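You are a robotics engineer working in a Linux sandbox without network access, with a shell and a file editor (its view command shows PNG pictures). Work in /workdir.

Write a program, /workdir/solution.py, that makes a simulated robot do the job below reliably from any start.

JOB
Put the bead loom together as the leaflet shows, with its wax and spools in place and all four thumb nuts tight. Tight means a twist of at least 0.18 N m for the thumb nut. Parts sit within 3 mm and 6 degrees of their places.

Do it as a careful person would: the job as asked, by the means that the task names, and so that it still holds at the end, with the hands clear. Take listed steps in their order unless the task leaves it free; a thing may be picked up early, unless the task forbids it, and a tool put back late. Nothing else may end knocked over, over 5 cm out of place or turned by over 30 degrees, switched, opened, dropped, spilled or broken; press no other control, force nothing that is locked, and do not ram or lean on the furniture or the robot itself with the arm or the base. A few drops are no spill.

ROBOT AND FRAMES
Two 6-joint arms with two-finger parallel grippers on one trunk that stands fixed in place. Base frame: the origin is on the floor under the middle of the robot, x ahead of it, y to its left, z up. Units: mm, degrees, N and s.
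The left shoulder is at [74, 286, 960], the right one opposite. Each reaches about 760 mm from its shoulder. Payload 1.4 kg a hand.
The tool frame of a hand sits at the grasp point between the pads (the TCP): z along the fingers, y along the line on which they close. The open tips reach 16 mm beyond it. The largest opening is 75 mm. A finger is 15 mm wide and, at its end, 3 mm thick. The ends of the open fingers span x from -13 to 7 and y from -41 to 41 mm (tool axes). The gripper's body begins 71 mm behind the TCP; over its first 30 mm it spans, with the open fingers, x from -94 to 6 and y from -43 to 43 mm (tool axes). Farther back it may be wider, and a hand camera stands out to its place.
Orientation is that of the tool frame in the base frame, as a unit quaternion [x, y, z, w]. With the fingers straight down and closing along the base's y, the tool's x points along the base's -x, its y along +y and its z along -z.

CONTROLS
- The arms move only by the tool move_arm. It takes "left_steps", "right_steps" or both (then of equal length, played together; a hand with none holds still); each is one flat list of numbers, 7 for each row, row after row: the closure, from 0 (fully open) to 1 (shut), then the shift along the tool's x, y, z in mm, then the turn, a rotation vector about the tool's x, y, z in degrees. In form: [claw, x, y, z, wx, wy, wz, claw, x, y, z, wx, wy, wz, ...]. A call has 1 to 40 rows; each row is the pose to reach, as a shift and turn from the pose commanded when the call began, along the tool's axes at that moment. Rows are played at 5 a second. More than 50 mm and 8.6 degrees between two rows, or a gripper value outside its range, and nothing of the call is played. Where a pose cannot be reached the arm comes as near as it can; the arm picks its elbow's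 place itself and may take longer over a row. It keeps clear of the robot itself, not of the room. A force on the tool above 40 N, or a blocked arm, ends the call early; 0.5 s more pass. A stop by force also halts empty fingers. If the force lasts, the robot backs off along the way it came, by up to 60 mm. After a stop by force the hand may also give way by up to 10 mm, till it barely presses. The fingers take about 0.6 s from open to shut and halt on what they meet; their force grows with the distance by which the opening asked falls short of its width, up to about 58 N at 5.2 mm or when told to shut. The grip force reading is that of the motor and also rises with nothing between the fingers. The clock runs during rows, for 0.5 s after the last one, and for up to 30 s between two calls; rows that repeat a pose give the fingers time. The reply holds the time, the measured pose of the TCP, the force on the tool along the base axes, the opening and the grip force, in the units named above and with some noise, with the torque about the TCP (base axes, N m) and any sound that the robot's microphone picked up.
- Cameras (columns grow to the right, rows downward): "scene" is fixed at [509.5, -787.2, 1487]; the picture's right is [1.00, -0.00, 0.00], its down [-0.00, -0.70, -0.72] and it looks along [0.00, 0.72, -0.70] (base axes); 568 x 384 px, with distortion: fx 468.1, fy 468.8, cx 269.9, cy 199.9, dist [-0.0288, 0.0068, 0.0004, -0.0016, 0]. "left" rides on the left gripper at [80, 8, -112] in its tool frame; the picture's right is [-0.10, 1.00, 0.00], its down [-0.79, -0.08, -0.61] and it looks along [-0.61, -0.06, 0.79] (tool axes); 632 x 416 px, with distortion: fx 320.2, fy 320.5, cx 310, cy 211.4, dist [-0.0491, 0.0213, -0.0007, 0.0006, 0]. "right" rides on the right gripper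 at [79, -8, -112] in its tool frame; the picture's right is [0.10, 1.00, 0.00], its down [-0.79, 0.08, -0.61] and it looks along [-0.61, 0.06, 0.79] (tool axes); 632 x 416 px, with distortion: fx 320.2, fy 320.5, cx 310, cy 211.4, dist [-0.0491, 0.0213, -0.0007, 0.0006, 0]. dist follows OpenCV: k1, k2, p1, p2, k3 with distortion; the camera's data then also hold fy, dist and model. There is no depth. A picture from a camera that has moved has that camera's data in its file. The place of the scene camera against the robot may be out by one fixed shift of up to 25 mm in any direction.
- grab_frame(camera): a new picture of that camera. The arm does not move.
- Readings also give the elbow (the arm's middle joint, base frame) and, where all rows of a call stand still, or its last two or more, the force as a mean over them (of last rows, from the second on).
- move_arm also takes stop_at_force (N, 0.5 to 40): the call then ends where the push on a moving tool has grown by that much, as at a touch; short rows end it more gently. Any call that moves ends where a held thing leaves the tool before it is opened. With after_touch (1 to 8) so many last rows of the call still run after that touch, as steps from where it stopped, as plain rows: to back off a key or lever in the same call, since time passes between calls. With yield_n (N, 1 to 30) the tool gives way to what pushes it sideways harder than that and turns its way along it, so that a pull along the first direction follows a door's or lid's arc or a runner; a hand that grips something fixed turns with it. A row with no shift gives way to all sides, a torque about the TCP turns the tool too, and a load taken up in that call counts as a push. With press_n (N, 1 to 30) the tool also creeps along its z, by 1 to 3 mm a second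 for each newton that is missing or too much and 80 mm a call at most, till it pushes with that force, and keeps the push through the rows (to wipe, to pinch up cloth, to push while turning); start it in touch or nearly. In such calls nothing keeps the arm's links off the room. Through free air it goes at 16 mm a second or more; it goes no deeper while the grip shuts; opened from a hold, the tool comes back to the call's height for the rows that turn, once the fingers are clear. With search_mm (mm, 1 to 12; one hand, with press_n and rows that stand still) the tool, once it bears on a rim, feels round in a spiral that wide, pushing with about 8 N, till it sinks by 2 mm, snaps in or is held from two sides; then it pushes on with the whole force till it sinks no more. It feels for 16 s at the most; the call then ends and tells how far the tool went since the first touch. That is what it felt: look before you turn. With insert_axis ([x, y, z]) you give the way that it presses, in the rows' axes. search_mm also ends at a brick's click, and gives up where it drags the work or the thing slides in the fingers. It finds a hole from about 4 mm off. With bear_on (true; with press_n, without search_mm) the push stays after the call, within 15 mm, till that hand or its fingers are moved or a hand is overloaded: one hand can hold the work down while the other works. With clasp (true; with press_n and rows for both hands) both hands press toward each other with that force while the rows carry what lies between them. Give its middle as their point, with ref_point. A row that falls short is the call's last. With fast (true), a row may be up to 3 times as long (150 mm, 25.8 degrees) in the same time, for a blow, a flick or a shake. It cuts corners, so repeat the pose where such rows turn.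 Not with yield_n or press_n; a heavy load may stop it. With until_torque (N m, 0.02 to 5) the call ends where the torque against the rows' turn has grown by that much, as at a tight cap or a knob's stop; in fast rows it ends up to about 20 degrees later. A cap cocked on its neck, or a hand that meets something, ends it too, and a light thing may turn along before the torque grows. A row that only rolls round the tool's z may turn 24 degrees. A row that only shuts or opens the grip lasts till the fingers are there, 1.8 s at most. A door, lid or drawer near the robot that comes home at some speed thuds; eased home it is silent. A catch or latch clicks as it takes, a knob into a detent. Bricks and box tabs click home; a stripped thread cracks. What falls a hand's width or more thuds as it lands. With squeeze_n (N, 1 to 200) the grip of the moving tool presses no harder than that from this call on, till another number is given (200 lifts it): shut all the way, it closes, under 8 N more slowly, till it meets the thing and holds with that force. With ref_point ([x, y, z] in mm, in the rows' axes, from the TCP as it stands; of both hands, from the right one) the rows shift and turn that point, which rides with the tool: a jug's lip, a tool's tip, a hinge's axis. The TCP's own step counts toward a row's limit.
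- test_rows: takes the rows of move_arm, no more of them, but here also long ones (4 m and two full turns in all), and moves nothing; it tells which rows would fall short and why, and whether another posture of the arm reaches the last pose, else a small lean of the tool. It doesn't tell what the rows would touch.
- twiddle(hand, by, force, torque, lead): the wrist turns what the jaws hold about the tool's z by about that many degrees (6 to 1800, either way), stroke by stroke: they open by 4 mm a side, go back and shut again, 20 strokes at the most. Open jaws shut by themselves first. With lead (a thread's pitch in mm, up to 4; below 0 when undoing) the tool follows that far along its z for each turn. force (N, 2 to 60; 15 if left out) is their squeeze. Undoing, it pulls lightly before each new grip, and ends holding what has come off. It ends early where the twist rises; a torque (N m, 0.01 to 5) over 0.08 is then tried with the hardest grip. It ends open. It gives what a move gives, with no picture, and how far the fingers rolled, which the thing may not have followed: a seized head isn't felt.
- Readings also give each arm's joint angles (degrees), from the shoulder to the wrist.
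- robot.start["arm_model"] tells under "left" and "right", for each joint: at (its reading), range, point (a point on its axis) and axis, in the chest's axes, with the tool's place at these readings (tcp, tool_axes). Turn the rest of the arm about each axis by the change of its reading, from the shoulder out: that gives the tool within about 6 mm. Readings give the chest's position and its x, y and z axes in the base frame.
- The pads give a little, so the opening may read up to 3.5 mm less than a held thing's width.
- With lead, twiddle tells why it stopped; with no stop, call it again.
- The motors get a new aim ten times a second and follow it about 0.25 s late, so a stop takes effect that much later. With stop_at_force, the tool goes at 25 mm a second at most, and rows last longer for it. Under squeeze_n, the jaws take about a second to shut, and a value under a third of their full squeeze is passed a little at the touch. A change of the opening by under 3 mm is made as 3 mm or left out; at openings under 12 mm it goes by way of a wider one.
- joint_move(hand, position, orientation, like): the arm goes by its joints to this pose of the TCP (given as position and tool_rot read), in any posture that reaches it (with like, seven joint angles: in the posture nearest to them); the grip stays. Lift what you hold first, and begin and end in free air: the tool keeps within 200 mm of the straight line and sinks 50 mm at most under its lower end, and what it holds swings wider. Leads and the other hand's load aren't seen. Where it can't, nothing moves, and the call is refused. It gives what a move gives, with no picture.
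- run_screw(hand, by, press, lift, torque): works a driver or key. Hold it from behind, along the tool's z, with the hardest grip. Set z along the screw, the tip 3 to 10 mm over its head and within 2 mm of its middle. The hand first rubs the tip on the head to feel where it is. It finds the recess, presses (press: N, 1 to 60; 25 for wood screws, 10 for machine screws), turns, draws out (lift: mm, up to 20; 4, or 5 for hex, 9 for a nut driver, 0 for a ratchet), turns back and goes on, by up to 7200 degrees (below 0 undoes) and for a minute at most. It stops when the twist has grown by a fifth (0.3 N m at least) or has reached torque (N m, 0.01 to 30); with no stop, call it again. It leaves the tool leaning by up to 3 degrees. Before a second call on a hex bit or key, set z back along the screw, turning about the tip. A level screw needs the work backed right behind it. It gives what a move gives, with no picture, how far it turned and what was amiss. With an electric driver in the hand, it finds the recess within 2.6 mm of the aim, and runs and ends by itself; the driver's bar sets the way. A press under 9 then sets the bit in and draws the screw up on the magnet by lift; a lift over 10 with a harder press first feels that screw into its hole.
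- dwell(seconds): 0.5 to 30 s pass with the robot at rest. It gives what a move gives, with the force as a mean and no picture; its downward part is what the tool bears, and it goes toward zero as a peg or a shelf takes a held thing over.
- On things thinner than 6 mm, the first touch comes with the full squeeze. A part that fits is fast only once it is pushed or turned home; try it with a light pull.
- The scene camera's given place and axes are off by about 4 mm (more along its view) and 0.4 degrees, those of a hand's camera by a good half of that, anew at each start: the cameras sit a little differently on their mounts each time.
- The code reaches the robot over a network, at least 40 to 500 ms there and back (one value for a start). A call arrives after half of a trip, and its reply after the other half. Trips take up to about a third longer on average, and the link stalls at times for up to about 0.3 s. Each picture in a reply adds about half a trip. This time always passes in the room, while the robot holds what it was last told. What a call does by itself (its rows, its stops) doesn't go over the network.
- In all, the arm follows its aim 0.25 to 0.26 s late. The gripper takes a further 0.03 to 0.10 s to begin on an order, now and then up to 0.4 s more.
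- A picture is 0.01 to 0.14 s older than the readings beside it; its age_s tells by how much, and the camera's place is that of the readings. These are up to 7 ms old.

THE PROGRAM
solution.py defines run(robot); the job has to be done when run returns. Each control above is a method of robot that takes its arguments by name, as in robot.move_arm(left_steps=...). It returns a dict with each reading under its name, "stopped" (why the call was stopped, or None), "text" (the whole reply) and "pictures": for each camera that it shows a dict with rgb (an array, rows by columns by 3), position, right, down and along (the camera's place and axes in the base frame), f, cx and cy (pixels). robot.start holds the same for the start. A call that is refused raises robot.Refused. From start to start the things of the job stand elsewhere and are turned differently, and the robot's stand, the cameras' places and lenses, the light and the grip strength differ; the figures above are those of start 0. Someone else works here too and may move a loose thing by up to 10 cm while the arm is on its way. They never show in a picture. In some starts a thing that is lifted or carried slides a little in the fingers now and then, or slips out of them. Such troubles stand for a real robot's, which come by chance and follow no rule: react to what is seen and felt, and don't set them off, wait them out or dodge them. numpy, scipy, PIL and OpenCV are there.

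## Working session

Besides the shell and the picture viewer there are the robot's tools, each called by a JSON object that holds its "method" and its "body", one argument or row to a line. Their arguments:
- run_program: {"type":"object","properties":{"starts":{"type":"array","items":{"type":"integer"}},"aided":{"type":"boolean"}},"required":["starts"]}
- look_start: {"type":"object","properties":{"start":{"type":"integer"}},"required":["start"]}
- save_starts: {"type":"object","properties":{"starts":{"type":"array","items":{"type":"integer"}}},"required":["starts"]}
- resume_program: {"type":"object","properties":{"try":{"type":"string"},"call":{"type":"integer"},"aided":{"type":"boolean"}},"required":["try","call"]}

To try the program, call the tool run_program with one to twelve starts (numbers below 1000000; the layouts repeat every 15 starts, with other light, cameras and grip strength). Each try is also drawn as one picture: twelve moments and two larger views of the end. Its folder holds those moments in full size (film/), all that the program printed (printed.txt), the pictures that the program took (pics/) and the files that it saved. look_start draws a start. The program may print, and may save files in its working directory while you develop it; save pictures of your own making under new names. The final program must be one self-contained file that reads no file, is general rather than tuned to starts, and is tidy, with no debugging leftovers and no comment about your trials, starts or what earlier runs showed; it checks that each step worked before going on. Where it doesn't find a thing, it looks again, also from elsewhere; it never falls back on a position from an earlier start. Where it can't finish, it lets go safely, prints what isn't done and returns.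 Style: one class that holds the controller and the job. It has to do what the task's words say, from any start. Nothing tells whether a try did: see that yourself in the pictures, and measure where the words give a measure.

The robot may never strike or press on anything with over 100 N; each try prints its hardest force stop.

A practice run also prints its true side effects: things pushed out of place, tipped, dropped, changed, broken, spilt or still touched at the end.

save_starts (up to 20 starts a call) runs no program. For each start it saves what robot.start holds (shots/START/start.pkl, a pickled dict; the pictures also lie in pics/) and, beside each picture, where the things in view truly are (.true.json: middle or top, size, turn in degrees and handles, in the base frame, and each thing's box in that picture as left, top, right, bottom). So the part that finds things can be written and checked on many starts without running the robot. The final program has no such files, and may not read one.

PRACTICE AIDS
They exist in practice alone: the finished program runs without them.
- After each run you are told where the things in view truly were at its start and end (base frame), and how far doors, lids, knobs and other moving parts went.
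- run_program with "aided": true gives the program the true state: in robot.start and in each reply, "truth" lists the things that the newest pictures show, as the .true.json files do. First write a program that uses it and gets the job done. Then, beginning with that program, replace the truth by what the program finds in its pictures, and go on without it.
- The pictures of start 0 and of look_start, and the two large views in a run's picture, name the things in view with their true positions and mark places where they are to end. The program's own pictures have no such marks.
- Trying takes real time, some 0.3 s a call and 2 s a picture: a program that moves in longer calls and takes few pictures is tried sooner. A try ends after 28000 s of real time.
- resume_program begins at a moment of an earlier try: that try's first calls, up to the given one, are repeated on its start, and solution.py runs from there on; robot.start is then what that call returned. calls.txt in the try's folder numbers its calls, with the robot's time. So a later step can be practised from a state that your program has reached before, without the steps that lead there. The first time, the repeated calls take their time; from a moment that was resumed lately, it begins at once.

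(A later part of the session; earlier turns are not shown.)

View /workdir/v/a.png

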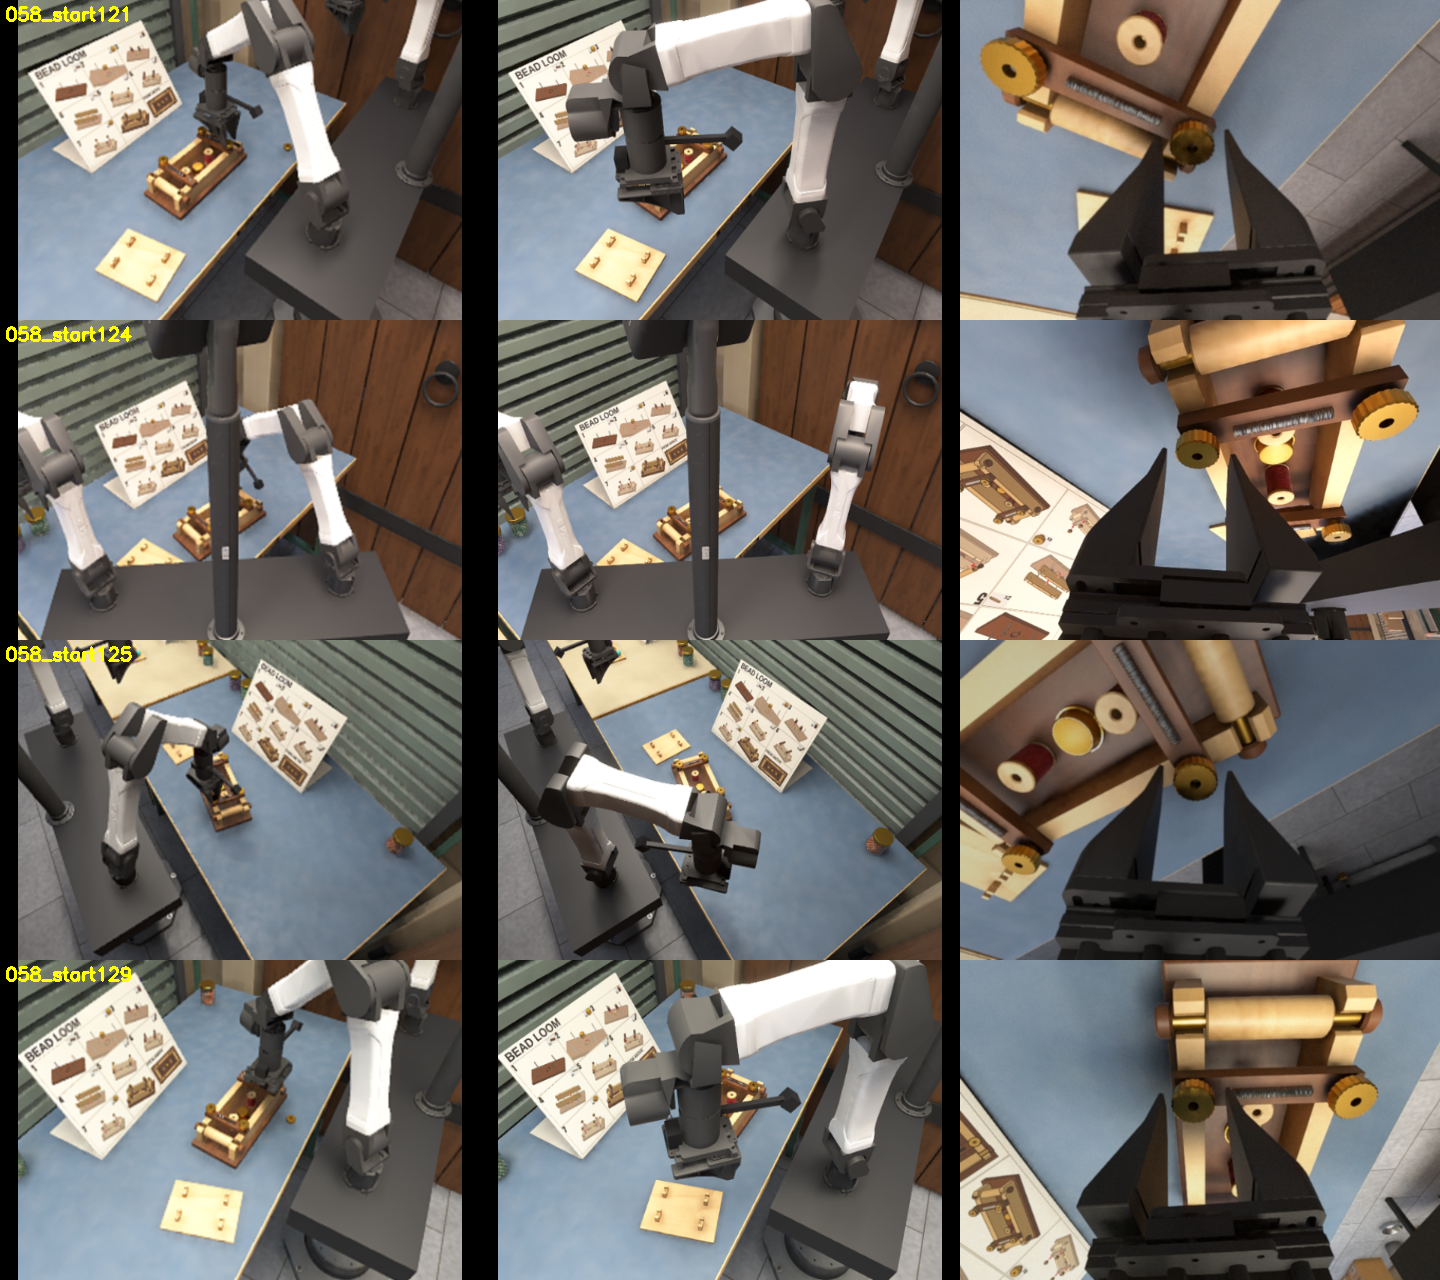

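```bash
cd /workdir; sed -n 60,221p src/10_geometry.py; cat src/55_dropped.py
```

```text
def turn(axis, degrees):
    vector = np.asarray(axis, float) * np.asarray(degrees, float)[..., None]
    return twist(np.concatenate([np.zeros_like(vector), vector], axis=-1))


def twist(values):
    """The pose for a shift and a rotation vector."""
    values = np.asarray(values, float)
    rotation = Rotation.from_rotvec(values[..., 3:].reshape(-1, 3), degrees=True).as_matrix()
    return pose(rotation.reshape(values.shape[:-1] + (3, 3)), values[..., :3])


def untwist(poses):
    """The shift and the rotation vector of each pose."""
    vector = Rotation.from_matrix(poses[..., :3, :3].reshape(-1, 3, 3)).as_rotvec(degrees=True)
    return np.concatenate([poses[..., :3, 3], vector.reshape(poses.shape[:-2] + (3,))], axis=-1)


def inverse(poses):
    back = np.swapaxes(poses[..., :3, :3], -1, -2)
    return pose(back, -(back @ poses[..., :3, 3:])[..., 0])


def carry(poses, points):
    """The points (n x 3, or one) of a frame, in the frame that holds its pose."""
    points = np.asarray(points, float)
    if points.ndim == 1:
        return poses[..., :3, :3] @ points + poses[..., :3, 3]
    return points @ np.swapaxes(poses[..., :3, :3], -1, -2) + poses[..., None, :3, 3]


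def standing(x, y, yaw, z=TABLE):
    return shift([x, y, z]) @ turn(Z, yaw)


def heading(poses):
    return np.degrees(np.arctan2(poses[..., 1, 0], poses[..., 0, 0]))


def tilt(poses):
    """The angle between a frame's z and the vertical, whichever way up it is."""
    return np.degrees(np.arccos(np.minimum(np.abs(poses[..., 2, 2]), 1.0)))


def apart(first, second):
    """The level distance between poses."""
    return np.linalg.norm((first - second)[..., :2, 3], axis=-1)


def wrap(degrees):
    return (degrees + 180.0) % 360.0 - 180.0


def blend(start, goal, step):
    """Poses along the straight way from start to goal, the goal included, at most a step and 6 degrees apart."""
    way = untwist(inverse(start) @ goal)
    count = max(1, int(np.ceil(max(np.linalg.norm(way[:3]) / step, np.linalg.norm(way[3:]) / 6))))
    return start @ twist(np.arange(1, count + 1)[:, None] / count * way)


def pointing(yaw, lean=0.0, roll=0.0):
    """The tool with its fingers down and forward by lean, facing yaw, rolled about the fingers."""
    return turn(Z, yaw) @ turn(Y, 180.0 - np.asarray(lean, float)) @ turn(Z, roll)


# ----------------------------------------------------------------------------------------- arms

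def bearing(arm, point):
    """The direction in which a point lies from an arm's column."""
    return np.degrees(np.arctan2(*(point - arm.base)[1::-1]))


def read_arm(start, hand):
    """The chain of an arm: a swivel, three parallel pitch joints, a wrist yaw and a roll."""
    model = start["arm_model"][hand]
    chest = pose(np.transpose(start["chest axes"]), start["chest position"])
    live = [i for i, (low, high) in enumerate(model["range"]) if low < high]
    axes = Rotation.from_matrix(np.transpose(model["tool_axes"])).as_matrix()
    arm = Record(at=np.array(model["at"])[live], limits=np.array(model["range"])[live],
                 points=carry(chest, np.array(model["point"])[live]), tool=chest @ pose(axes, model["tcp"]),
                 axes=unit(np.array(model["axis"])[live] @ chest[:3, :3].T))
    arm.base = arm.points[0]
    wrist = arm.points[5] + arm.axes[5] * ((arm.points[4] - arm.points[5]) @ arm.axes[5])
    arm.wrist = carry(inverse(arm.tool), wrist)
    arm.outward = np.cross(arm.axes[1], Z)
    arm.plane = [complex((p - arm.base) @ arm.outward, (p - arm.base)[2]) for p in (*arm.points[1:4], wrist)]
    return arm


def forward(arm, joints):
    """The tool's pose, and each joint's point and axis, for joint angles (... x 6)."""
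    chain, points, axes = shift(np.zeros(joints.shape[:-1] + (3,))), [], []
    for i, (point, axis) in enumerate(zip(arm.points, arm.axes)):
        points.append(carry(chain, point))
        axes.append(chain[..., :3, :3] @ axis)
        chain = chain @ shift(point) @ turn(axis, joints[..., i] - arm.at[i]) @ shift(-point)
    return chain @ arm.tool, np.stack(points, axis=-2), np.stack(axes, axis=-2)


def joints_for(arm, tools):
    """The joint angles for tool poses, and how many degrees they keep from their nearest limit."""
    def angle(first, second, axis):
        return np.degrees(np.arctan2((np.cross(first, second) * axis).sum(-1), (first * second).sum(-1)))

    def wrist_angles(frames, outward):
        normal, along = np.cross(Z, outward), frames[..., :3, 2]
        hinge = unit(np.cross(normal, along))
        pitch = (hinge * outward).sum(-1) + 1j * hinge[..., 2]
        return hinge, pitch, angle(normal, along, hinge), angle(hinge, frames[..., :3, 0], along)

    shoulder, elbow, knuckle, wrist = arm.plane
    offset = carry(tools, arm.wrist) - arm.base
    outward = unit(offset * [1, 1, 0])
    hinge, pitch_0, yaw_0, roll_0 = wrist_angles(arm.tool, arm.outward)
    _, pitch, yaw, roll = wrist_angles(tools, outward)
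    span = (offset * outward).sum(-1) + 1j * offset[..., 2] + (knuckle - wrist) * pitch / pitch_0 - shoulder
    upper, fore = abs(elbow - shoulder), abs(knuckle - elbow)
    cosine = (np.abs(span) ** 2 - upper ** 2 - fore ** 2) / (2 * upper * fore)
    bend = np.arccos(np.clip(cosine, -1, 1))
    lift = -np.angle(span / (upper + fore * np.exp(-1j * bend)) / (elbow - shoulder), deg=True)
    fold = np.degrees(bend) + np.angle((knuckle - elbow) / (elbow - shoulder), deg=True)
    change = np.stack([angle(arm.outward, outward, arm.axes[0]), lift, fold,
                       -np.angle(pitch / pitch_0, deg=True) - lift - fold,
                       (yaw - yaw_0) * np.sign(hinge @ arm.axes[4]),
                       (roll - roll_0) * np.sign(arm.tool[:3, 2] @ arm.axes[5])], axis=-1)
    middle = arm.limits.mean(axis=1)
    joints = middle + wrap(arm.at + change - middle)
    slack = np.minimum(joints - arm.limits[:, 0], arm.limits[:, 1] - joints).min(axis=-1)
    stretch = np.where(cosine < 1, np.degrees(bend), -np.degrees(np.arccosh(np.maximum(cosine, 1))))
    return joints, np.minimum(slack, (stretch - 10.0) / 2)


# An arm's errors: joint offsets, sag under gravity, play, a shift and turn of all its poses about its base,
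# a remainder that changes as it moves, and its camera's mount. These are their usual values and spreads.
OFFSET, SAG, PLAY, BASE, REMAINDER, MOUNT = (slice(6 * i, 6 * i + 6) for i in range(6))
ARM_ERRORS = np.r_[np.zeros(6), 0, .04, .02, .15, .12, .1, 0, .2, .2, .2, .2, .1, 0, 0, 0, 0, -1, 0, np.zeros(12)]
ARM_SPREAD = np.r_[1, 1.4, 1.4, 3.3, 2, 2.6, 0, .07, .07, .13, .13, .13, 0, .13, .13, .13, .13, .13,
                   40, 40, 40, .8, .8, 1.1, 1, 1, 1, .22, .22, .22, 2, 2, 3, .25, .25, .25]
LARGEST_STRAIN = 8.0


def true_joints(arm, errors, joints):
    """The angles at which an arm's joints truly stand when they read as given."""
    tool, points, axes = forward(arm, joints)
    load = np.zeros(joints.shape)
    masses = (carry(tool, [-43.0, 0.0, -130.0]), 1.2, 6), (points[..., 3, :], 0.8, 3), (points[..., 2, :], 1.2, 2)
    for centre, mass, carried_by in masses:
        lever = (np.cross(centre[..., None, :] - points, -Z) * axes).sum(-1) / 100
        load[..., :carried_by] += mass * lever[..., :carried_by]
    bent = joints + errors[..., OFFSET] + errors[..., SAG] * load + errors[..., PLAY] * np.tanh(5 * load)
    tool, points, axes = forward(arm, bent)
    gap = untwist(shift(arm.base - tool[..., :3, 3]) @ twist(errors[..., BASE]) @ shift(tool[..., :3, 3] - arm.base))
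    rates = np.concatenate([np.radians(np.cross(axes, tool[..., None, :3, 3] - points)), axes], axis=-1)
    strain = np.linalg.solve(rates @ np.swapaxes(rates, -1, -2) + 1e-7 * np.eye(6), rates @ gap[..., None])[..., 0]
    return bent + strain / np.maximum(np.abs(strain).max(axis=-1, keepdims=True) / LARGEST_STRAIN, 1)


def true_tool(arm, errors, read):
    """Where the tool truly is when it reads as given."""
    joints, _ = joints_for(arm, read)
    change = forward(arm, true_joints(arm, errors, joints))[0] @ inverse(forward(arm, joints)[0])
    return change @ read @ twist(errors[..., REMAINDER])


# -------------------------------------------------------------------------------- dropped parts

# How far a part may be from a guess: on its seat, and lying on other things.
SEATED, PROPPED = np.array([1.0, 1.0, 0.7, 0.3, 0.5, 0.5]), np.array([3.0, 3.0, 6.0, 8.0, 4.0, 6.0])


def without_known_edges(world, view):
    """The view with the leaflet's drawings and the edges of all known parts masked out."""
    mask = cv2.morphologyEx(view.colours["print"], cv2.MORPH_OPEN, np.ones((61, 61)))
    solids = [(part.model, to_camera(world, view) @ where(world, part)) for part in world.parts if part.known]
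    for model, at in solids:
        columns, rows = np.round(visible_edges(view, model, at, solids, 1.5)[1]).astype(int).T
        mask[rows, columns] = 1
    return changed(view, edges={}, blocked=view.blocked | (widened(mask, 2) > 0))


def resting_poses(world, view, model):
    """Heading by heading, how a part would lie on the table or on other things, near pixels of its colour."""
    camera, heights = camera_pose(world, view.camera), np.maximum(relief(world), TABLE)
    steps, layers = np.arange(-400, 400, 3.5), shift(np.outer(TABLE + np.arange(10, 90, 12), Z))
    spots = np.stack(np.meshgrid(camera[0, 3] + steps, camera[1, 3] + steps, 0), axis=-1).reshape(-1, 3)
    seen, rows, columns = sightings(view, carry(inverse(camera) @ layers, spots))
    coloured = (seen & (own_colour(view, model)[rows, columns] > 0.5)).any(axis=0)
    spots = spots[coloured & (heights[cells(spots)] < TABLE + 95)]
    length = model.corners[:, 0].max()
    keel, slopes = np.linspace(9 - length, length - 9, 18), np.linspace(-0.6, 0.6, 25 if length > 30 else 3)
    for yaw in [0.0] if model.round else np.arange(0, 360 if len(same_as(model)) == 1 else 180, min(450 / length, 18)):
        ground = heights[cells(spots[:, None] + keel[:, None] * turn(Z, yaw)[:3, 0])]
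        levels = np.stack([(ground - slope * keel).max(axis=1) + 2 * abs(slope) for slope in slopes])
        pitch = -np.degrees(np.arctan(slopes[levels.argmin(axis=0)]))
        yield shift(spots + levels.min(axis=0)[:, None] * Z) @ turn(Z, yaw) @ turn(Y, pitch) @ model.resting


def telling_poses(world, view, novel, model):
    """The few resting poses at which the colours fit and the part accounts best for the novel edges."""
    back, poses, scores, found = to_camera(world, view), np.zeros((0, 4, 4)), np.zeros(0), []
    for batch in resting_poses(world, view, model):
        colours = colour_fit(view, model, back @ batch)
        batch = batch[(colours.own > 0.5) & (colours.seen > 0.5) & (colours.bare < 0.3)]
        tiles = np.round(batch[:, :2, 3] / 90) @ [1, 100]
        for some in (batch[tiles == tile] for tile in np.unique(tiles)):
            sample = back @ some[len(some) // 2]
            points, _, normals = visible_edges(view, model, sample, [(model, sample)], 3 + model.body[0] / 20)
            if len(points) > 15:
                poses = np.vstack([poses, some])
                scores = np.append(scores, edge_fit(novel, back @ some, points, normals, 3))
    while len(found) < 3 and scores.max(initial=0) > 0.35:
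        found.append(poses[np.argmax(scores)])
        scores[np.linalg.norm((poses - found[-1])[:, :3] @ [20, 0, 0, 1], axis=1) < 15] = 0
    return found


def guesses(world, view, novel, kind):
    """Where a dropped part may be, as (model, parent, place, leeway): on a seat, stuck above it, or lying about."""
    for seat in free_seats(world, kind):
        yield SHAPES[kind], world.bed, seat, SEATED
        yield SHAPES[kind], None, shift(8 * Z) @ where(world, world.bed) @ seat, PROPPED
    for model in [SHAPES[kind], *FALLEN.get(kind, [])]:
        for place in telling_poses(world, view, novel, model):
            level = SHAPES[kind].round or (place @ inverse(model.resting))[2, 3] < TABLE + 1
            yield model, None, place, on_table(3.0, 6.0) if level else PROPPED


def coil_doubt(view, upright):
    """How badly (0 to 1) the picture agrees with a comb bar: it shows a steel coil from above, wood from below."""
    def wood(y, z):
        seen, rows, columns = sightings(view, carry(upright, np.linspace([-24, y, z], [24, y, z], 12)))
        return np.where(seen, view.colours["brown"][rows, columns], z == 0).mean()

    facing = unit(inverse(upright)[:3, 3])[2]
    if facing > -0.2:
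        return wood(0, COMB_HEIGHT + 2.3)
    return 1 - min(wood(y, 0) for y in (-3, 0, 3)) if facing < -0.7 else 0.0


def find_dropped(world, view, kind):
    """The guess that a hand's view bears out best, if any; it is sure if the part shows well and nearly whole."""
    camera, novel, finds = camera_pose(world, view.camera), without_known_edges(world, view), []
    others = [(part.model, inverse(camera) @ where(world, part), False) for part in world.parts if part.known]
    for model, parent, place, leeway in guesses(world, view, novel, kind):
        placed, rates = linearised(in_view(world, view, parent, place), world.mean)
        fit = match(novel, model, placed, rates @ world.cov @ rates.T + np.diag(leeway ** 2), others, "edges")
        if fit:
            colours = colour_fit(view, model, fit.pose)
            whole = len(visible_edges(unmasked(view), model, fit.pose, [(model, fit.pose)])[0])
            if fit.support > 0.45 and fit.count > 0.45 * whole and colours.own > 0.6 and colours.bare < 0.15:
                doubt = coil_doubt(view, fit.pose @ model.lie) if kind == "comb" else 0.0
                finds.append(Record(model=model, parent=parent, place=place, leeway=leeway, fit=fit,
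                                    middle=camera @ fit.pose @ shift(np.mean(model.body[2:]) * Z),
                                    quality=fit.support + colours.score - 0.4 * doubt + 0.05 * (parent is world.bed),
                                    sure=fit.support > 0.5 and colours.seen > 0.8 and doubt < 0.6))
    return max(finds, key=lambda find: find.quality, default=None)


def adopt(world, view, part, find):
    """Believes that a dropped part is where it has been found."""
    part.model = find.model
    set_part(world, part, find.parent, find.place, find.leeway * [2, 2, 1, 1, 1, 0.02 if part.model.round else 2])
    absorb(world, in_view(world, view, part), find.fit)
    hand_over(world, part, None)
    for seat in free_seats(world, part.kind):
        if sits(world, part, seat):
            fit_in(world, part, seat)
```

```bash
cd /workdir; sed -n 1,210p src/50_planning.py; sed -n 256,520p src/50_planning.py
```

```text
# ------------------------------------------------------------------------------------- planning

CELL, MAP_CORNER, MAP_SHAPE = 2.0, np.array([-200.0, -1000.0]), (650, 1000)
MARGINS = (2.0, 4.0, 7.0, 14.0, 30.0)
RELAY_COST, STROKE_STEP, NUT_OPENING, EASY_ELBOW, RUN_UP = 9.0, 4.0, 38.0, 52.0, 110.0


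def cells(points):
    index = np.round((points[..., :2] - MAP_CORNER) / CELL).astype(int)
    return np.clip(index[..., 0], 0, MAP_SHAPE[0] - 1), np.clip(index[..., 1], 0, MAP_SHAPE[1] - 1)


def open_floor(world):
    """Points on the floor between which no wall stands: round the table, the platform and where the hands began."""
    table = GROUND[cv2.erode(world.bare.astype(np.uint8), np.ones((3, 3), np.uint8), borderValue=0) > 0]
    points = np.vstack([table, PLATFORM_TOP, *(carry(read, hand_points(SHUT)) for read in world.first_read.values())])
    corners = points[cv2.convexHull(points[:, :2].astype(np.float32), returnPoints=False)]
    return (corners * [1, 1, 0] + ring(np.zeros(3), Z, 30, 8)[0]).reshape(-1, 3)


def relief(world, without=(), extra=()):
    """The height at each spot of walls, robot and the parts that stand still."""
    hulls = [open_floor(world), PLATFORM_TOP, *extra]
    for part in world.parts:
        if not part.known or part.parent in HANDS or any(part is other for other in without):
            continue
        at = where(world, part)
        if part.kind == "leaflet":
            slope = np.tan(np.radians(LEAFLET_SLOPE))
            hulls += [carry(at, box_corners([-215, y, 0], [215, 200, min((y + 8) * slope, 270)]))
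                      for y in range(-4, 150, 4)]
        else:
            hulls += hulls_at(part.model, at)
    heights = np.full(MAP_SHAPE, 3000, np.float32)
    for hull in sorted(hulls, key=lambda hull: hull[:, 2].max()):
        outline = np.round((hull[:, 1::-1] - MAP_CORNER[::-1]) / CELL * 8).astype(np.int32)
        cv2.fillConvexPoly(heights, cv2.convexHull(outline), float(hull[:, 2].max()), shift=3)
    return heights


def height_maps(world, without=(), extra=()):
    """How high a point has to stay over each spot to keep each of the margins."""
    heights = relief(world, without, extra)
    return np.array([np.maximum(widened(heights, int(margin / CELL)) + 0.7 * margin, TABLE + 1) for margin in MARGINS])


def hand_points(opening):
    """Points all over the fingers, the gripper's body, the wrist and the camera, in the tool frame."""
    points = [skin([-94, -44, -101], [6, 44, -71], 9), skin([72, -20, -130], [94, 20, -106], 12),
              skin([-10, -6, -135], [72, 6, -120], 12)]
    points += [ring(np.array([-44.0, 0, z]), Z, 33 if z > -230 else 62, 16)[0] for z in range(-110, -270, -14)]
    for z in np.r_[16:-5:-4, -10:-72:-7]:
        back, thickness = (np.interp(-z, -FINGER[:, 0], FINGER[:, i]) for i in (1, 2))
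        outline = skin([back, 0, -1], [FINGER_FRONT, thickness, 1], 7)
        outline = np.unique(outline * [1, 1, 0], axis=0) + [0, opening / 2, z]
        points += [outline, outline * [1, -1, 1]]
    return np.vstack(points)


HAND_OUTLINE = hand_points(45.0)[::3]


def part_points(model):
    return skin(model.corners.min(axis=0), model.corners.max(axis=0), 7)


def room(maps, poses, points):
    """For each pose, how many of the margins all the points keep."""
    kept = []
    for some in np.array_split(poses, 1 + len(poses) // 300):
        placed = carry(some, points)
        rows, columns = cells(placed)
        kept.append(sum((placed[..., 2] > layer[rows, columns]).all(axis=-1).astype(int) for layer in maps))
    return np.concatenate(kept)


def reading_for(world, hand, goals, rounds=4):
    """What the arm has to read for its tool to be truly at the goals."""
    reads = goals
    for _ in range(rounds):
        reads = reads @ inverse(true_tool(world.arms[hand], world.mean[SLOTS[hand]], reads)) @ goals
    return reads


def body_gap(arm, reads):
    """The room to spare between the hand and the platform, and between its camera and the arm's column."""
    points, camera = carry(reads, HAND_OUTLINE), carry(reads, [87.0, 0.0, -118.0])
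    column = np.array([[*arm.base[:2], PLATFORM[1, 2]], [*arm.base[:2], 1000.0]])
    return np.minimum(np.linalg.norm(points - np.clip(points, *PLATFORM), axis=-1).min(axis=-1) - 19,
                      np.linalg.norm(camera - np.clip(camera, *column), axis=-1) - 88)


def slack_at(world, hand, goals):
    """How far an arm keeps from its limits (degrees or mm) at true poses, both as it stands and as it reads."""
    arm, reads = world.arms[hand], reading_for(world, hand, goals, 2)
    return np.minimum(joints_for(arm, np.array([goals, reads]))[1].min(axis=0), body_gap(arm, reads))


def effort(world, hand, maps, tools, points, lift):
    """How hard it is to come down by lift to each tool pose.

    It is infinite if out of reach or in the way of things, and higher where something has gone wrong before.
    """
    flat = tools.reshape(-1, 4, 4)
    joints, slack = joints_for(world.arms[hand], flat)
    costs, near = np.full(len(flat), np.inf), np.flatnonzero(slack > 2)
    if len(near):
        slack[near] = slack_at(world, hand, np.array([flat[near], shift(lift * Z) @ flat[near]])).min(axis=0)
        near = np.flatnonzero(slack > 2)
    if len(near):
        stretch = np.maximum(EASY_ELBOW - joints[near, 2], 0) / 14
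        costs[near] = np.array([np.inf, 4, 1.2, 0.3, 0, 0])[room(maps, flat[near], points)] + 8 / slack[near] + stretch
    for mishap in [tool for owner, tool in world.mishaps if owner == hand]:
        alike = np.einsum("nij,ij->n", flat[:, :3, :3], mishap[:3, :3]) > 2.85
        costs += 1.5 * (alike & (apart(flat, mishap) < 25))
    return costs.reshape(tools.shape[:-2])


def hold_on(model):
    """Where a part is gripped: its width, its top, how deep the fingers go, and places along it with their costs."""
    if model.fall:
        length, width, bottom, top = SHAPES[model.kind].body
        body, height = carry(model.lie, box_corners([-length, -width, bottom], [length, width, top])), model.body[3]
        places = {0: 0} if length == width else {47: 0, -47: 0, 30: 4, -30: 4, 10: 8, -10: 8}
        return np.ptp(body[:, 1]), height, height - max(body[:, 2].mean() - 6, 2.5), places
    return {"wax": (32.0, 20.0, 11.0, {0: 0}),
            "spool": (27.0, 39.3, 20.0, {0: 0}),
            "nut": (27.0, NUT_HEIGHT, 11.0, {0: 0}),
            "side": (18.3, SIDE_HEIGHT, 24.0, {0: 1, 22: 0, -22: 0.2, 45: 2, -45: 2}),
            "comb": (22.0, COMB_HEIGHT, 9.3, {0: 0, 14: 0.2, -14: 0.2, 28: 1, -28: 1, 44: 3, -44: 3}),
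            "roller": (26.0, 13.0, 22.0, {0: 0, 10: 0.1, -10: 0.1, 20: 0.5, -20: 0.5, 30: 3, -30: 3})}[model.kind]


def grips_for(model):
    """The ways to hold a part: tool poses in its frame, the points between the pads, costs, and its width there."""
    width, top, usual, offsets = hold_on(model)
    leans, poses, pads, costs = (-34, -28, -20, -10, 0, 8, 14, 20, 26, 32, 38, 44, 50, 55), [], [], []
    flips, leans = ((0, 180), leans[:-1]) if model.fall else ([0], leans[2:])
    depths = (usual, usual - 5) if model.kind == "roller" else [usual]
    for flip, lean, offset, depth in product(flips, leans, offsets, depths):
        hole_in_sight = any(-62 < x - offset < np.interp(lean, (0, 14, 26), (42, 70, 150)) for x in (-STUD_X, STUD_X))
        pads.append([offset, 0, top - depth / 2])
        poses.append(standing(offset, 0, flip, top - depth) @ fingertips(lean, min(depth / 2, 8)))
        costs.append((lean / 35) ** 2 + offsets[offset] + usual - depth)
        if model is SHAPES["side"] and not hole_in_sight:
            costs[-1] += 4
        if SHAPES[model.kind].round:
            costs[-1] += min(((min(model.fall, 90) - righting(model, poses[-1])) / 10) ** 2, 10)
    return Record(poses=np.array(poses), pads=np.array(pads), costs=np.array(costs), width=width)


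def righting(model, tool):
    """By how many degrees the tool can turn a fallen round part up, before its camera or back meets the table."""
    lean = np.degrees(np.arctan2(tool[0, 2], -tool[2, 2]))
    return min((50 if tool[1, 1] > 0 else 34) - lean, model.fall) if model.fall and not model.spin else 0.0


def fingertips(lean, bite):
    """The leaning tool with its lowest point at height zero, and its pads over the origin that far from their tips."""
    tool = pointing(0, lean)
    sunk = carry(tool, [[FINGER_FRONT - 0.5, 0, 16], [-7, 0, 16]])[:, 2].min()
    return shift([-carry(tool, [-3, 0, 16 - bite])[0], 0, -sunk]) @ tool


def way_out(tool):
    """The direction in which the open fingers rise past what lies between them."""
    return unit(Z - tool[:3, 1] * tool[2, 1])


def same_as(model):
    """The turns that leave a part looking the same."""
    if model.round:
        return turn(Z, np.arange(0, 360, 12.0))
    flips = turn(Z, [0.0] if model.fall and model.kind != "spool" else [0.0, 180.0])
    return (flips[:, None] @ turn(X, np.arange(-40, 41, 10.0))).reshape(-1, 4, 4) if model.kind == "roller" else flips


def approaches(model, width):
    """The ways to meet a part, as (turn, opening, cost): squarely, or askew so that the fingers set it straight."""
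    ways = [(np.eye(4), width + 18, 0.0), (np.eye(4), width + 11, 6.0)]
    for sign in (-1, 1):
        if model is SHAPES["side"]:
            ways += [(turn(X, sign * angle), width + 18 + angle / 2, (angle / 11) ** 2) for angle in (8, 16, 23, 30)]
        if model.kind == "comb":
            ways += [(turn(Z, sign * angle), min(width + 18 + 0.8 * angle, FULL_OPENING), angle / 8)
                     for angle in (15, 30, 42, 52)]
    return ways


def taking(world, hand, model, at, maps, maps_without):
    """For each grip on a part at this pose: the least cost to take it so, the tool's pose in its frame, the opening."""
    grips, alike = grips_for(model), same_as(model)[:, None]
    costs, tools, openings = [], [], []
    for askew, opening, cost in approaches(model, grips.width):
        swung = alike @ shift(grips.pads) @ askew @ shift(-grips.pads)
        efforts = effort(world, hand, maps, at @ swung @ grips.poses, hand_points(opening), 25) + cost
        efforts += 4 * alike[..., 2, 1] ** 2
        if askew[1, 1] < 1:
            free = room(maps_without, (shift(6 * Z) @ at @ swung).reshape(-1, 4, 4), part_points(model))
            efforts += np.array([8, 3, 1, 0, 0, 0])[free.reshape(efforts.shape)]
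        costs += list(efforts)
        tools += list(swung @ grips.poses)
        openings += [opening] * len(alike)
    best, each = np.argmin(costs, axis=0), np.arange(len(grips.poses))
    return Record(costs=np.array(costs)[best, each] + grips.costs, tools=np.array(tools)[best, each],
                  openings=np.array(openings)[best])



def vacant(world, kind, parent, places):
    """Those places on a parent at which no part of this kind sits."""
    taken = [part.base for part in world.fitted + world.parts if part.kind == kind and part.parent is parent]
    return [place for place in places if all(apart(place, other) > 10 for other in taken)]


def free_seats(world, kind):
    return vacant(world, kind, world.bed, seats(kind))


def free_spots(world, model, maps, count):
    """Some level poses on the table where it has been seen bare, and where nothing stands near such a part."""
    draws = np.random.default_rng(0)
    x, y, yaw = draws.uniform([230, -480, 0], [560, 480, 180], (1500, 3)).T
    spots = shift(np.c_[x, y, np.full(len(x), TABLE)]) @ turn(Z, yaw)
    index = np.round((carry(spots, model.around[0])[..., :2] - GROUND[0, 0, :2]) / 10).astype(int)
    inner = cv2.erode(world.bare.astype(np.uint8), np.ones((5, 5), np.uint8), borderValue=0) > 0
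    spots = spots[inner[np.maximum(index[..., 0], 0), index[..., 1]].all(axis=1)]
    points = carry(shift(3 * Z) @ grounded(model.resting, part_points(model)), part_points(model))
    return spots[np.argsort(-room(maps, spots, points), kind="stable")[:count]] if len(spots) else spots


def cheapest_move(part, takes, puts, parent, place):
    """The best hand and grip, given the costs of both hands at both ends."""
    costs = np.array([takes[hand].costs + puts[hand].costs for hand in HANDS])
    side, grip = np.unravel_index(np.argmin(costs), costs.shape)
    take, put, grips = takes[HANDS[side]], puts[HANDS[side]], grips_for(part.model)
    return Record(cost=costs[side, grip], urgency=put.costs[grip], hand=HANDS[side], part=part, parent=parent,
                  place=place, take=take.tools[grip], opening=take.openings[grip], grip=grips.poses[grip],
                  put=put.tools[grip], width=grips.width, takes=takes, puts=puts)


def relays(world, move, maps):
    """The moves that set a part on a free spot, from where another grip or the other hand can take it on."""
    model = move.part.model
    for spot in free_spots(world, model, maps, 40) @ model.resting:
        downs = {hand: putting(world, hand, model, spot, maps, 25) for hand in HANDS}
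        relay = cheapest_move(move.part, move.takes, downs, None, spot)
        relay.cost += 4 + min((downs[hand].costs + grips_for(model).costs + move.puts[hand].costs).min()
                              for hand in HANDS)
        yield relay


def hooks(half, top, flat):
    """Poses of the shut fingers that draw a part along, and what each costs.

    They stand just outside its face that lies this far along x: low down or, if it is just higher than the bed,
    near its top. As a last resort they stroke a flat part from above.
    """
    points, ways = hand_points(SHUT), []
    for yaw, skew, lean, roll in product((0, 90, 180, 270), (-20, 0, 20), (0, 20, 32, 44, 52, 58), (-90, 0, 90)):
        tool, cost = pointing(yaw + skew, lean, roll), (lean / 50) ** 2 + abs(skew) / 15
        tips = carry(tool, points[points[:, 2] > -20])
        for level in (4.5, top - 6) if BED_TOP + 7 < top < 35 else (4.5,):
            rise = level - tips[:, 2].min()
            low = tips[tips[:, 2] + rise < top + 3]
            ways.append((shift([half + 6 - low[:, 0].min(), -low[:, 1].mean(), rise]) @ tool, cost + (level > 5)))
        if flat:
            ways.append((shift((top - 6) * Z - tips[tips[:, 2] < tips[:, 2].min() + 1].mean(axis=0)) @ tool, cost + 30))
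    return map(np.array, zip(*ways))


def drags(world, move, maps, at, depth=2):
    """The moves that shift a part along the table with the fingertips, so that it can be taken afterwards."""
    model, foot = move.part.model, inverse(move.part.model.resting)
    (length, width, _), top = model.corners.max(axis=0), hold_on(model)[1] + model.resting[2, 3]
    points, core = (carry(foot, skin([inset - length, inset - width, inset], [length - inset, width - inset, top], 7))
                    for inset in (3, min(width, 9)))
    for face, half in ((0, length), (90, width), (180, length), (270, width)):
        tools, strain = hooks(half, top, model.kind in ("side", "comb") and top < 35)
        tools = foot @ turn(Z, face) @ tools
        for distance in (55, 85, 115):
            way = at @ shift(np.linspace(0, -distance, 6)[:, None] * turn(Z, face)[:3, 0])
            if not room(maps, way, core).all():
                continue
            crowding = np.array([20, 9, 6, 3, 1, 0])[room(maps, way, points)].max()
            costs = np.array([effort(world, hand, maps, way[:, None] @ tools, hand_points(SHUT), 20).max(axis=0)
                              for hand in HANDS])
            side, best = np.unravel_index(np.argmin(costs + strain), costs.shape)
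            cost, place = 1 + costs[side, best] + strain[best] + crowding, way[-1]
            if np.isfinite(cost):
                takes = {hand: taking(world, hand, model, place, maps, maps) for hand in HANDS}
                onward = [cheapest_move(move.part, takes, move.puts, None, None)]
                if onward[0].cost > RELAY_COST and depth > 1:
                    onward += drags(world, move, maps, place, depth - 1)
                yield Record(cost=cost + min(option.cost for option in onward), hand=HANDS[side], part=move.part,
                             parent=None, place=place, take=tools[best], opening=SHUT, grip=None)


def plan_move(world, kind):
    """The next move for a loose part of this kind, a dropped one first.

    It goes to a seat or, if no grip serves at both ends, to a better spot.
    """
    loose = [part for part in world.parts if part.kind == kind and part.known and part.parent is not world.bed]
    stray, free, moves = [part for part in loose if part.dropped][:1], free_seats(world, kind), []
    maps, clear, bed = height_maps(world), height_maps(world, stray), where(world, world.bed)
    puts = [{hand: putting(world, hand, SHAPES[kind], bed @ seat, clear, ENTRY[kind] + 8) for hand in HANDS}
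            for seat in free]
    for part in stray or loose:
        without = height_maps(world, [part])
        takes = {hand: taking(world, hand, part.model, where(world, part), maps, without) for hand in HANDS}
        moves.append([cheapest_move(part, takes, put, world.bed, seat) for put, seat in zip(puts, free)])
    shares = [[row[seat] for row, seat in zip(moves, order)] for order in permutations(range(len(free)), len(moves))]
    share = min(shares, key=lambda share: sum(min(move.cost, 3 * RELAY_COST) for move in share))
    for move in sorted(share, key=lambda move: move.cost - 2 * min(move.urgency, RELAY_COST)):
        if move.cost > RELAY_COST:
            without = height_maps(world, [move.part])
            options = [move, *relays(world, move, without)]
            if kind == "comb" or stray:
                options += drags(world, move, without, where(world, move.part))
            move = min(options, key=lambda option: option.cost)
        if np.isfinite(move.cost):
            break
    return move


def plan_clearing(world):
    """A move that gets a nut or comb bar away from where the finished loom would wall it in, if there is any such."""
    bed, now = where(world, world.bed), height_maps(world)
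    loom = [hull for kind in ENTRY for seat in seats(kind) for hull in hulls_at(SHAPES[kind], bed @ seat)]
    loose = [part for part in world.parts if part.kind in ENTRY and part.known]
    later = height_maps(world, loose, loom)
    for part in loose:
        at = where(world, part)
        if part.kind in ("comb", "nut") and not part.model.fall and apart(at, bed) < 300:
            takes, walled = ({hand: taking(world, hand, part.model, at, maps, later) for hand in HANDS}
                             for maps in (now, later))
            if min(walled[hand].costs.min() for hand in HANDS) > 5 + min(takes[hand].costs.min() for hand in HANDS):
                puts = {hand: putting(world, hand, part.model, bed @ seats(part.kind)[0], now, 25) for hand in HANDS}
                moves = relays(world, Record(part=part, takes=takes, puts=puts), height_maps(world, [part], loom))
                return min((move for move in moves if np.isfinite(move.cost)), key=lambda move: move.cost, default=None)
    return None


def plan_pick(world, part):
    """The move that picks up a fallen part; with no room for that, it is dragged or, if round, gripped anyhow."""
    def pick(model):
        takes = {hand: taking(world, hand, model, at @ turn(Z, part.model.spin - model.spin), maps, without)
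                 for hand in HANDS}
        puts = {hand: changed(take, costs=np.zeros_like(take.costs)) for hand, take in takes.items()}
        return cheapest_move(changed(part, model=model), takes, puts, None, None)

    maps, without, at = height_maps(world), height_maps(world, [part]), where(world, part)
    moves = [pick(part.model)]
    if np.isinf(moves[0].cost):
        moves += drags(world, moves[0], without, at)
        moves += [pick(tipped(SHAPES[part.kind], part.model.fall, spin))
                  for spin in range(15, 180, 15) if SHAPES[part.kind].round]
    move = min(moves, key=lambda move: move.cost)
    if move.part.model is not part.model:
        set_part(world, part, None, at @ turn(Z, part.model.spin - move.part.model.spin), on_table(3.0, 3.0))
        part.model = move.part.model
    return changed(move, part=part)


def plan_set_down(world, hand, part):
    """The move that sets a held part on a free spot; a fallen round one is turned up as far as the hand can."""
    model, maps, tool = part.model, height_maps(world), seen_from(world, part, hand)
    width, resting, yaws = grips_for(model).width, model.resting, [0.0, 180.0]
    if SHAPES[part.kind].round:
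        resting, yaws = turn(Y, -righting(model, tool)), np.arange(0, 360, 20.0)
    resting = grounded(resting, np.vstack([model.corners, carry(tool, hand_points(width + 9)) - 1.5 * resting[2, :3]]))
    places = (free_spots(world, model, maps, 720 // len(yaws))[:, None] @ turn(Z, yaws) @ resting).reshape(-1, 4, 4)
    costs = effort(world, hand, maps, places @ tool, hand_points(width + 9), 25)
    costs += np.array([np.inf, 9, 6, 3, 1, 0])[room(maps, shift(3 * Z) @ places, model.corners)]
    costs += apart(places, where(world, part)) / 1000
    moves = [Record(cost=cost, hand=hand, part=part, parent=None, place=place, put=tool, width=width)
             for cost, place in zip(costs, places)]
    return min(moves, key=lambda move: move.cost, default=Record(cost=np.inf))


def plan_pass(world, giver, part):
    """The move with which the other hand takes a fallen part by its top; the giver holds it at the move's place."""
    taker, model, maps, draws = other_hand(giver), SHAPES[part.kind], height_maps(world), np.random.default_rng(0)
    held, grips = seen_from(world, part, giver), grips_for(model)
    tools = (part.model.lie @ same_as(model)[:, None] @ grips.poses).reshape(-1, 4, 4)
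    gaps = KDTree(carry(held, hand_points(world.opening[giver]))).query(carry(tools, HAND_OUTLINE))[0].min(axis=1)
    strain = np.resize(grips.costs, len(tools)) + np.where(gaps > 22, np.maximum(50 - gaps, 0) / 4, np.inf)
    chosen = np.argsort(strain)[:16]
    turns = Rotation.random(12000, random_state=0).as_matrix()
    places = pose(turns, draws.uniform([300, -150, 880], [520, 150, 1100], (len(turns), 3)))
    slack = np.minimum(joints_for(world.arms[giver], places @ held)[1],
                       joints_for(world.arms[taker], places[:, None] @ tools[chosen])[1].max(axis=1))
    places = places[np.argsort(-slack)[:150]]
    takes = places[:, None] @ tools[chosen]
    loaded = np.vstack([hand_points(FULL_OPENING), carry(inverse(held), part_points(part.model))])
    costs = sum(effort(world, taker, maps, takes @ shift(-back * Z), HAND_OUTLINE, 0)
                + effort(world, giver, maps, places @ held @ shift(-back / 2 * Z), loaded, 0)[:, None]
                for back in (0, RUN_UP))
    costs += strain[chosen] + 1 + takes[..., 2, 2]
    place, tool = np.unravel_index(np.argmin(costs), costs.shape)
    return Record(cost=costs[place, tool], hand=taker, part=part, place=places[place], take=tools[chosen[tool]],
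                  grip=grips.poses[chosen[tool] % len(grips.poses)], opening=grips.width + 24)


def alike_tools(model, in_hand):
    """The tool's poses in a place's frame that set a held part there."""
    alike = same_as(model)
    if model.round:
        alike = turn(Z, np.arange(0, 360, 2.0))
    elif model.kind == "roller":
        alike = (turn(Z, [0.0, 180.0])[:, None] @ turn(X, np.arange(-90, 90, 2.0))).reshape(-1, 4, 4)
    return alike @ inverse(in_hand)


def departure(model, at, place):
    """How far a part is from a place: sideways, upwards and in degrees."""
    placed, axis = inverse(place) @ at, 2 if model.round else 0
    angle = np.degrees(np.arccos(min(abs(placed[axis, axis]), 1.0)))
    return apart(at, place), (at - place)[2, 3], angle if model.kind == "roller" else max(angle, tilt(placed))


def sits(world, part, seat):
    """Tells whether a part is home on this seat. The wax looks higher than it is if its sharp edge is up."""
    sideways, upwards, angle = departure(part.model, where(world, part), where(world, world.bed) @ seat)
    return not part.model.fall and sideways < 6 and -8 < upwards < (5 if part.kind == "wax" else 3) and angle < 6


def joint_path(arm, corners, step, turn_step):
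    """Tool poses along straight lines in joint space, no farther apart than the steps."""
    path = []
    for first, last in zip(corners, corners[1:]):
        fine = forward(arm, np.linspace(first, last, 9))[0]
        ways = untwist(inverse(fine[:-1]) @ fine[1:])
        count = 8 * max(np.linalg.norm(ways[:, :3], axis=1).max() / step,
                        np.linalg.norm(ways[:, 3:], axis=1).max() / turn_step)
        path.append(forward(arm, np.linspace(first, last, 2 + int(count))[1:])[0])
    return np.concatenate(path)


def route(world, hand, maps, points, start, goal):
    """The corners (joint angles) of a short and clear way between two poses as the arm reads them, or None."""
    arm, errors, draws = world.arms[hand], world.mean[SLOTS[hand]], np.random.default_rng(0)
    first, last = joints_for(arm, np.array([start, goal]))[0]
    ups = [np.array([0, -raised, 0, 0, 0, 0]) for raised in (0.0, 8.0, 18.0, 32.0)]
    ways = [[first, first + up, last + down, last] for up in ups for down in ups]
    for _ in range(40):
        tuck = draws.normal([0, -20, 15, 0, 0, 0], [4, 12, 20, 15, 10, 10])
        ways.append([first, first + ups[1], first + tuck, last + tuck, last + ups[1], last])
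    best, lowest = None, np.inf
    for number, corners in enumerate(ways):
        corners = [corner for corner, before in zip(corners, [None] + corners)
                   if before is None or np.abs(corner - before).max() > 1e-6]
        if len(corners) < 2:
            return [first, last]
        if number >= len(ups) ** 2 and lowest < 60:
            break
        inner = np.array(corners[1:-1]).reshape(-1, 6)
        inner = np.vstack([inner, true_joints(arm, errors, inner)]) if len(inner) else inner
        if ((inner < arm.limits[:, 0] + 1) | (inner > arm.limits[:, 1] - 1)).any():
            continue
        path = joint_path(arm, corners, 12.0, 4.0)
        if len(path) * 0.15 < lowest:
            tools = true_tool(arm, errors, path)
            rising = np.cumprod(np.diff(path[:, 2, 3], prepend=start[2, 3]) > 5) * (np.arange(len(path)) < 3)
            kept = np.maximum(room(maps, tools, points), rising)
            cost = len(path) * 0.15 + np.array([np.inf, 40, 12, 4, 1, 0])[kept].sum()
            cost += 4 * np.maximum(10 - body_gap(arm, path), 0).sum()
            if cost < lowest:
                best, lowest = corners, cost
    return best
```

```bash
cd /workdir; ls -t dev | tr '\n' ' '; ls; ls shots | tr '\n' ' '; df -h /workdir | tail -1
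```

```text
last.py resume.py bias5.py bias4.py bias3.py bias2.py bias.py trace.py relstats.py replay.py show.py lib.py lint.py short.sh c_tmp.py d3.py d1.py mkdrops.py stuck2.py stuckshow.py stuck.py brief.sh wrap.py drops.py d5.py d4.py d2.py build.sh smoke.py c1.py p3.py e8.py s1.py s2.py n1.py q9.py q8.py q7.py q6.py q5.py q4.py q3.py q2.py q1.py k10.py k9.py j5.py j4.py lg.py probe.py tm.py k8.py ed.py m1.py j3.py j2.py plot.py j1.py k7.py k6.py k4.py k5.py k3.py k2.py k1.py h3.py h2.py noturn.py full.py r1.py p2.py e7.py e6.py n0.py e5.py e4.py p1.py e3.py t2.py t1.py h1.py e2.py a1.py G.json g2.py vis.py mont.py g1.py geo.py e1.py base.py lay.py kin.py __pycache__
dev
pics
runs
shots
solution.py
src
start0
v
0 1 10 11 12 13 14 2 3 4 5 6 7 8 9 /dev/vda        252G   19G   63G  23% /
```

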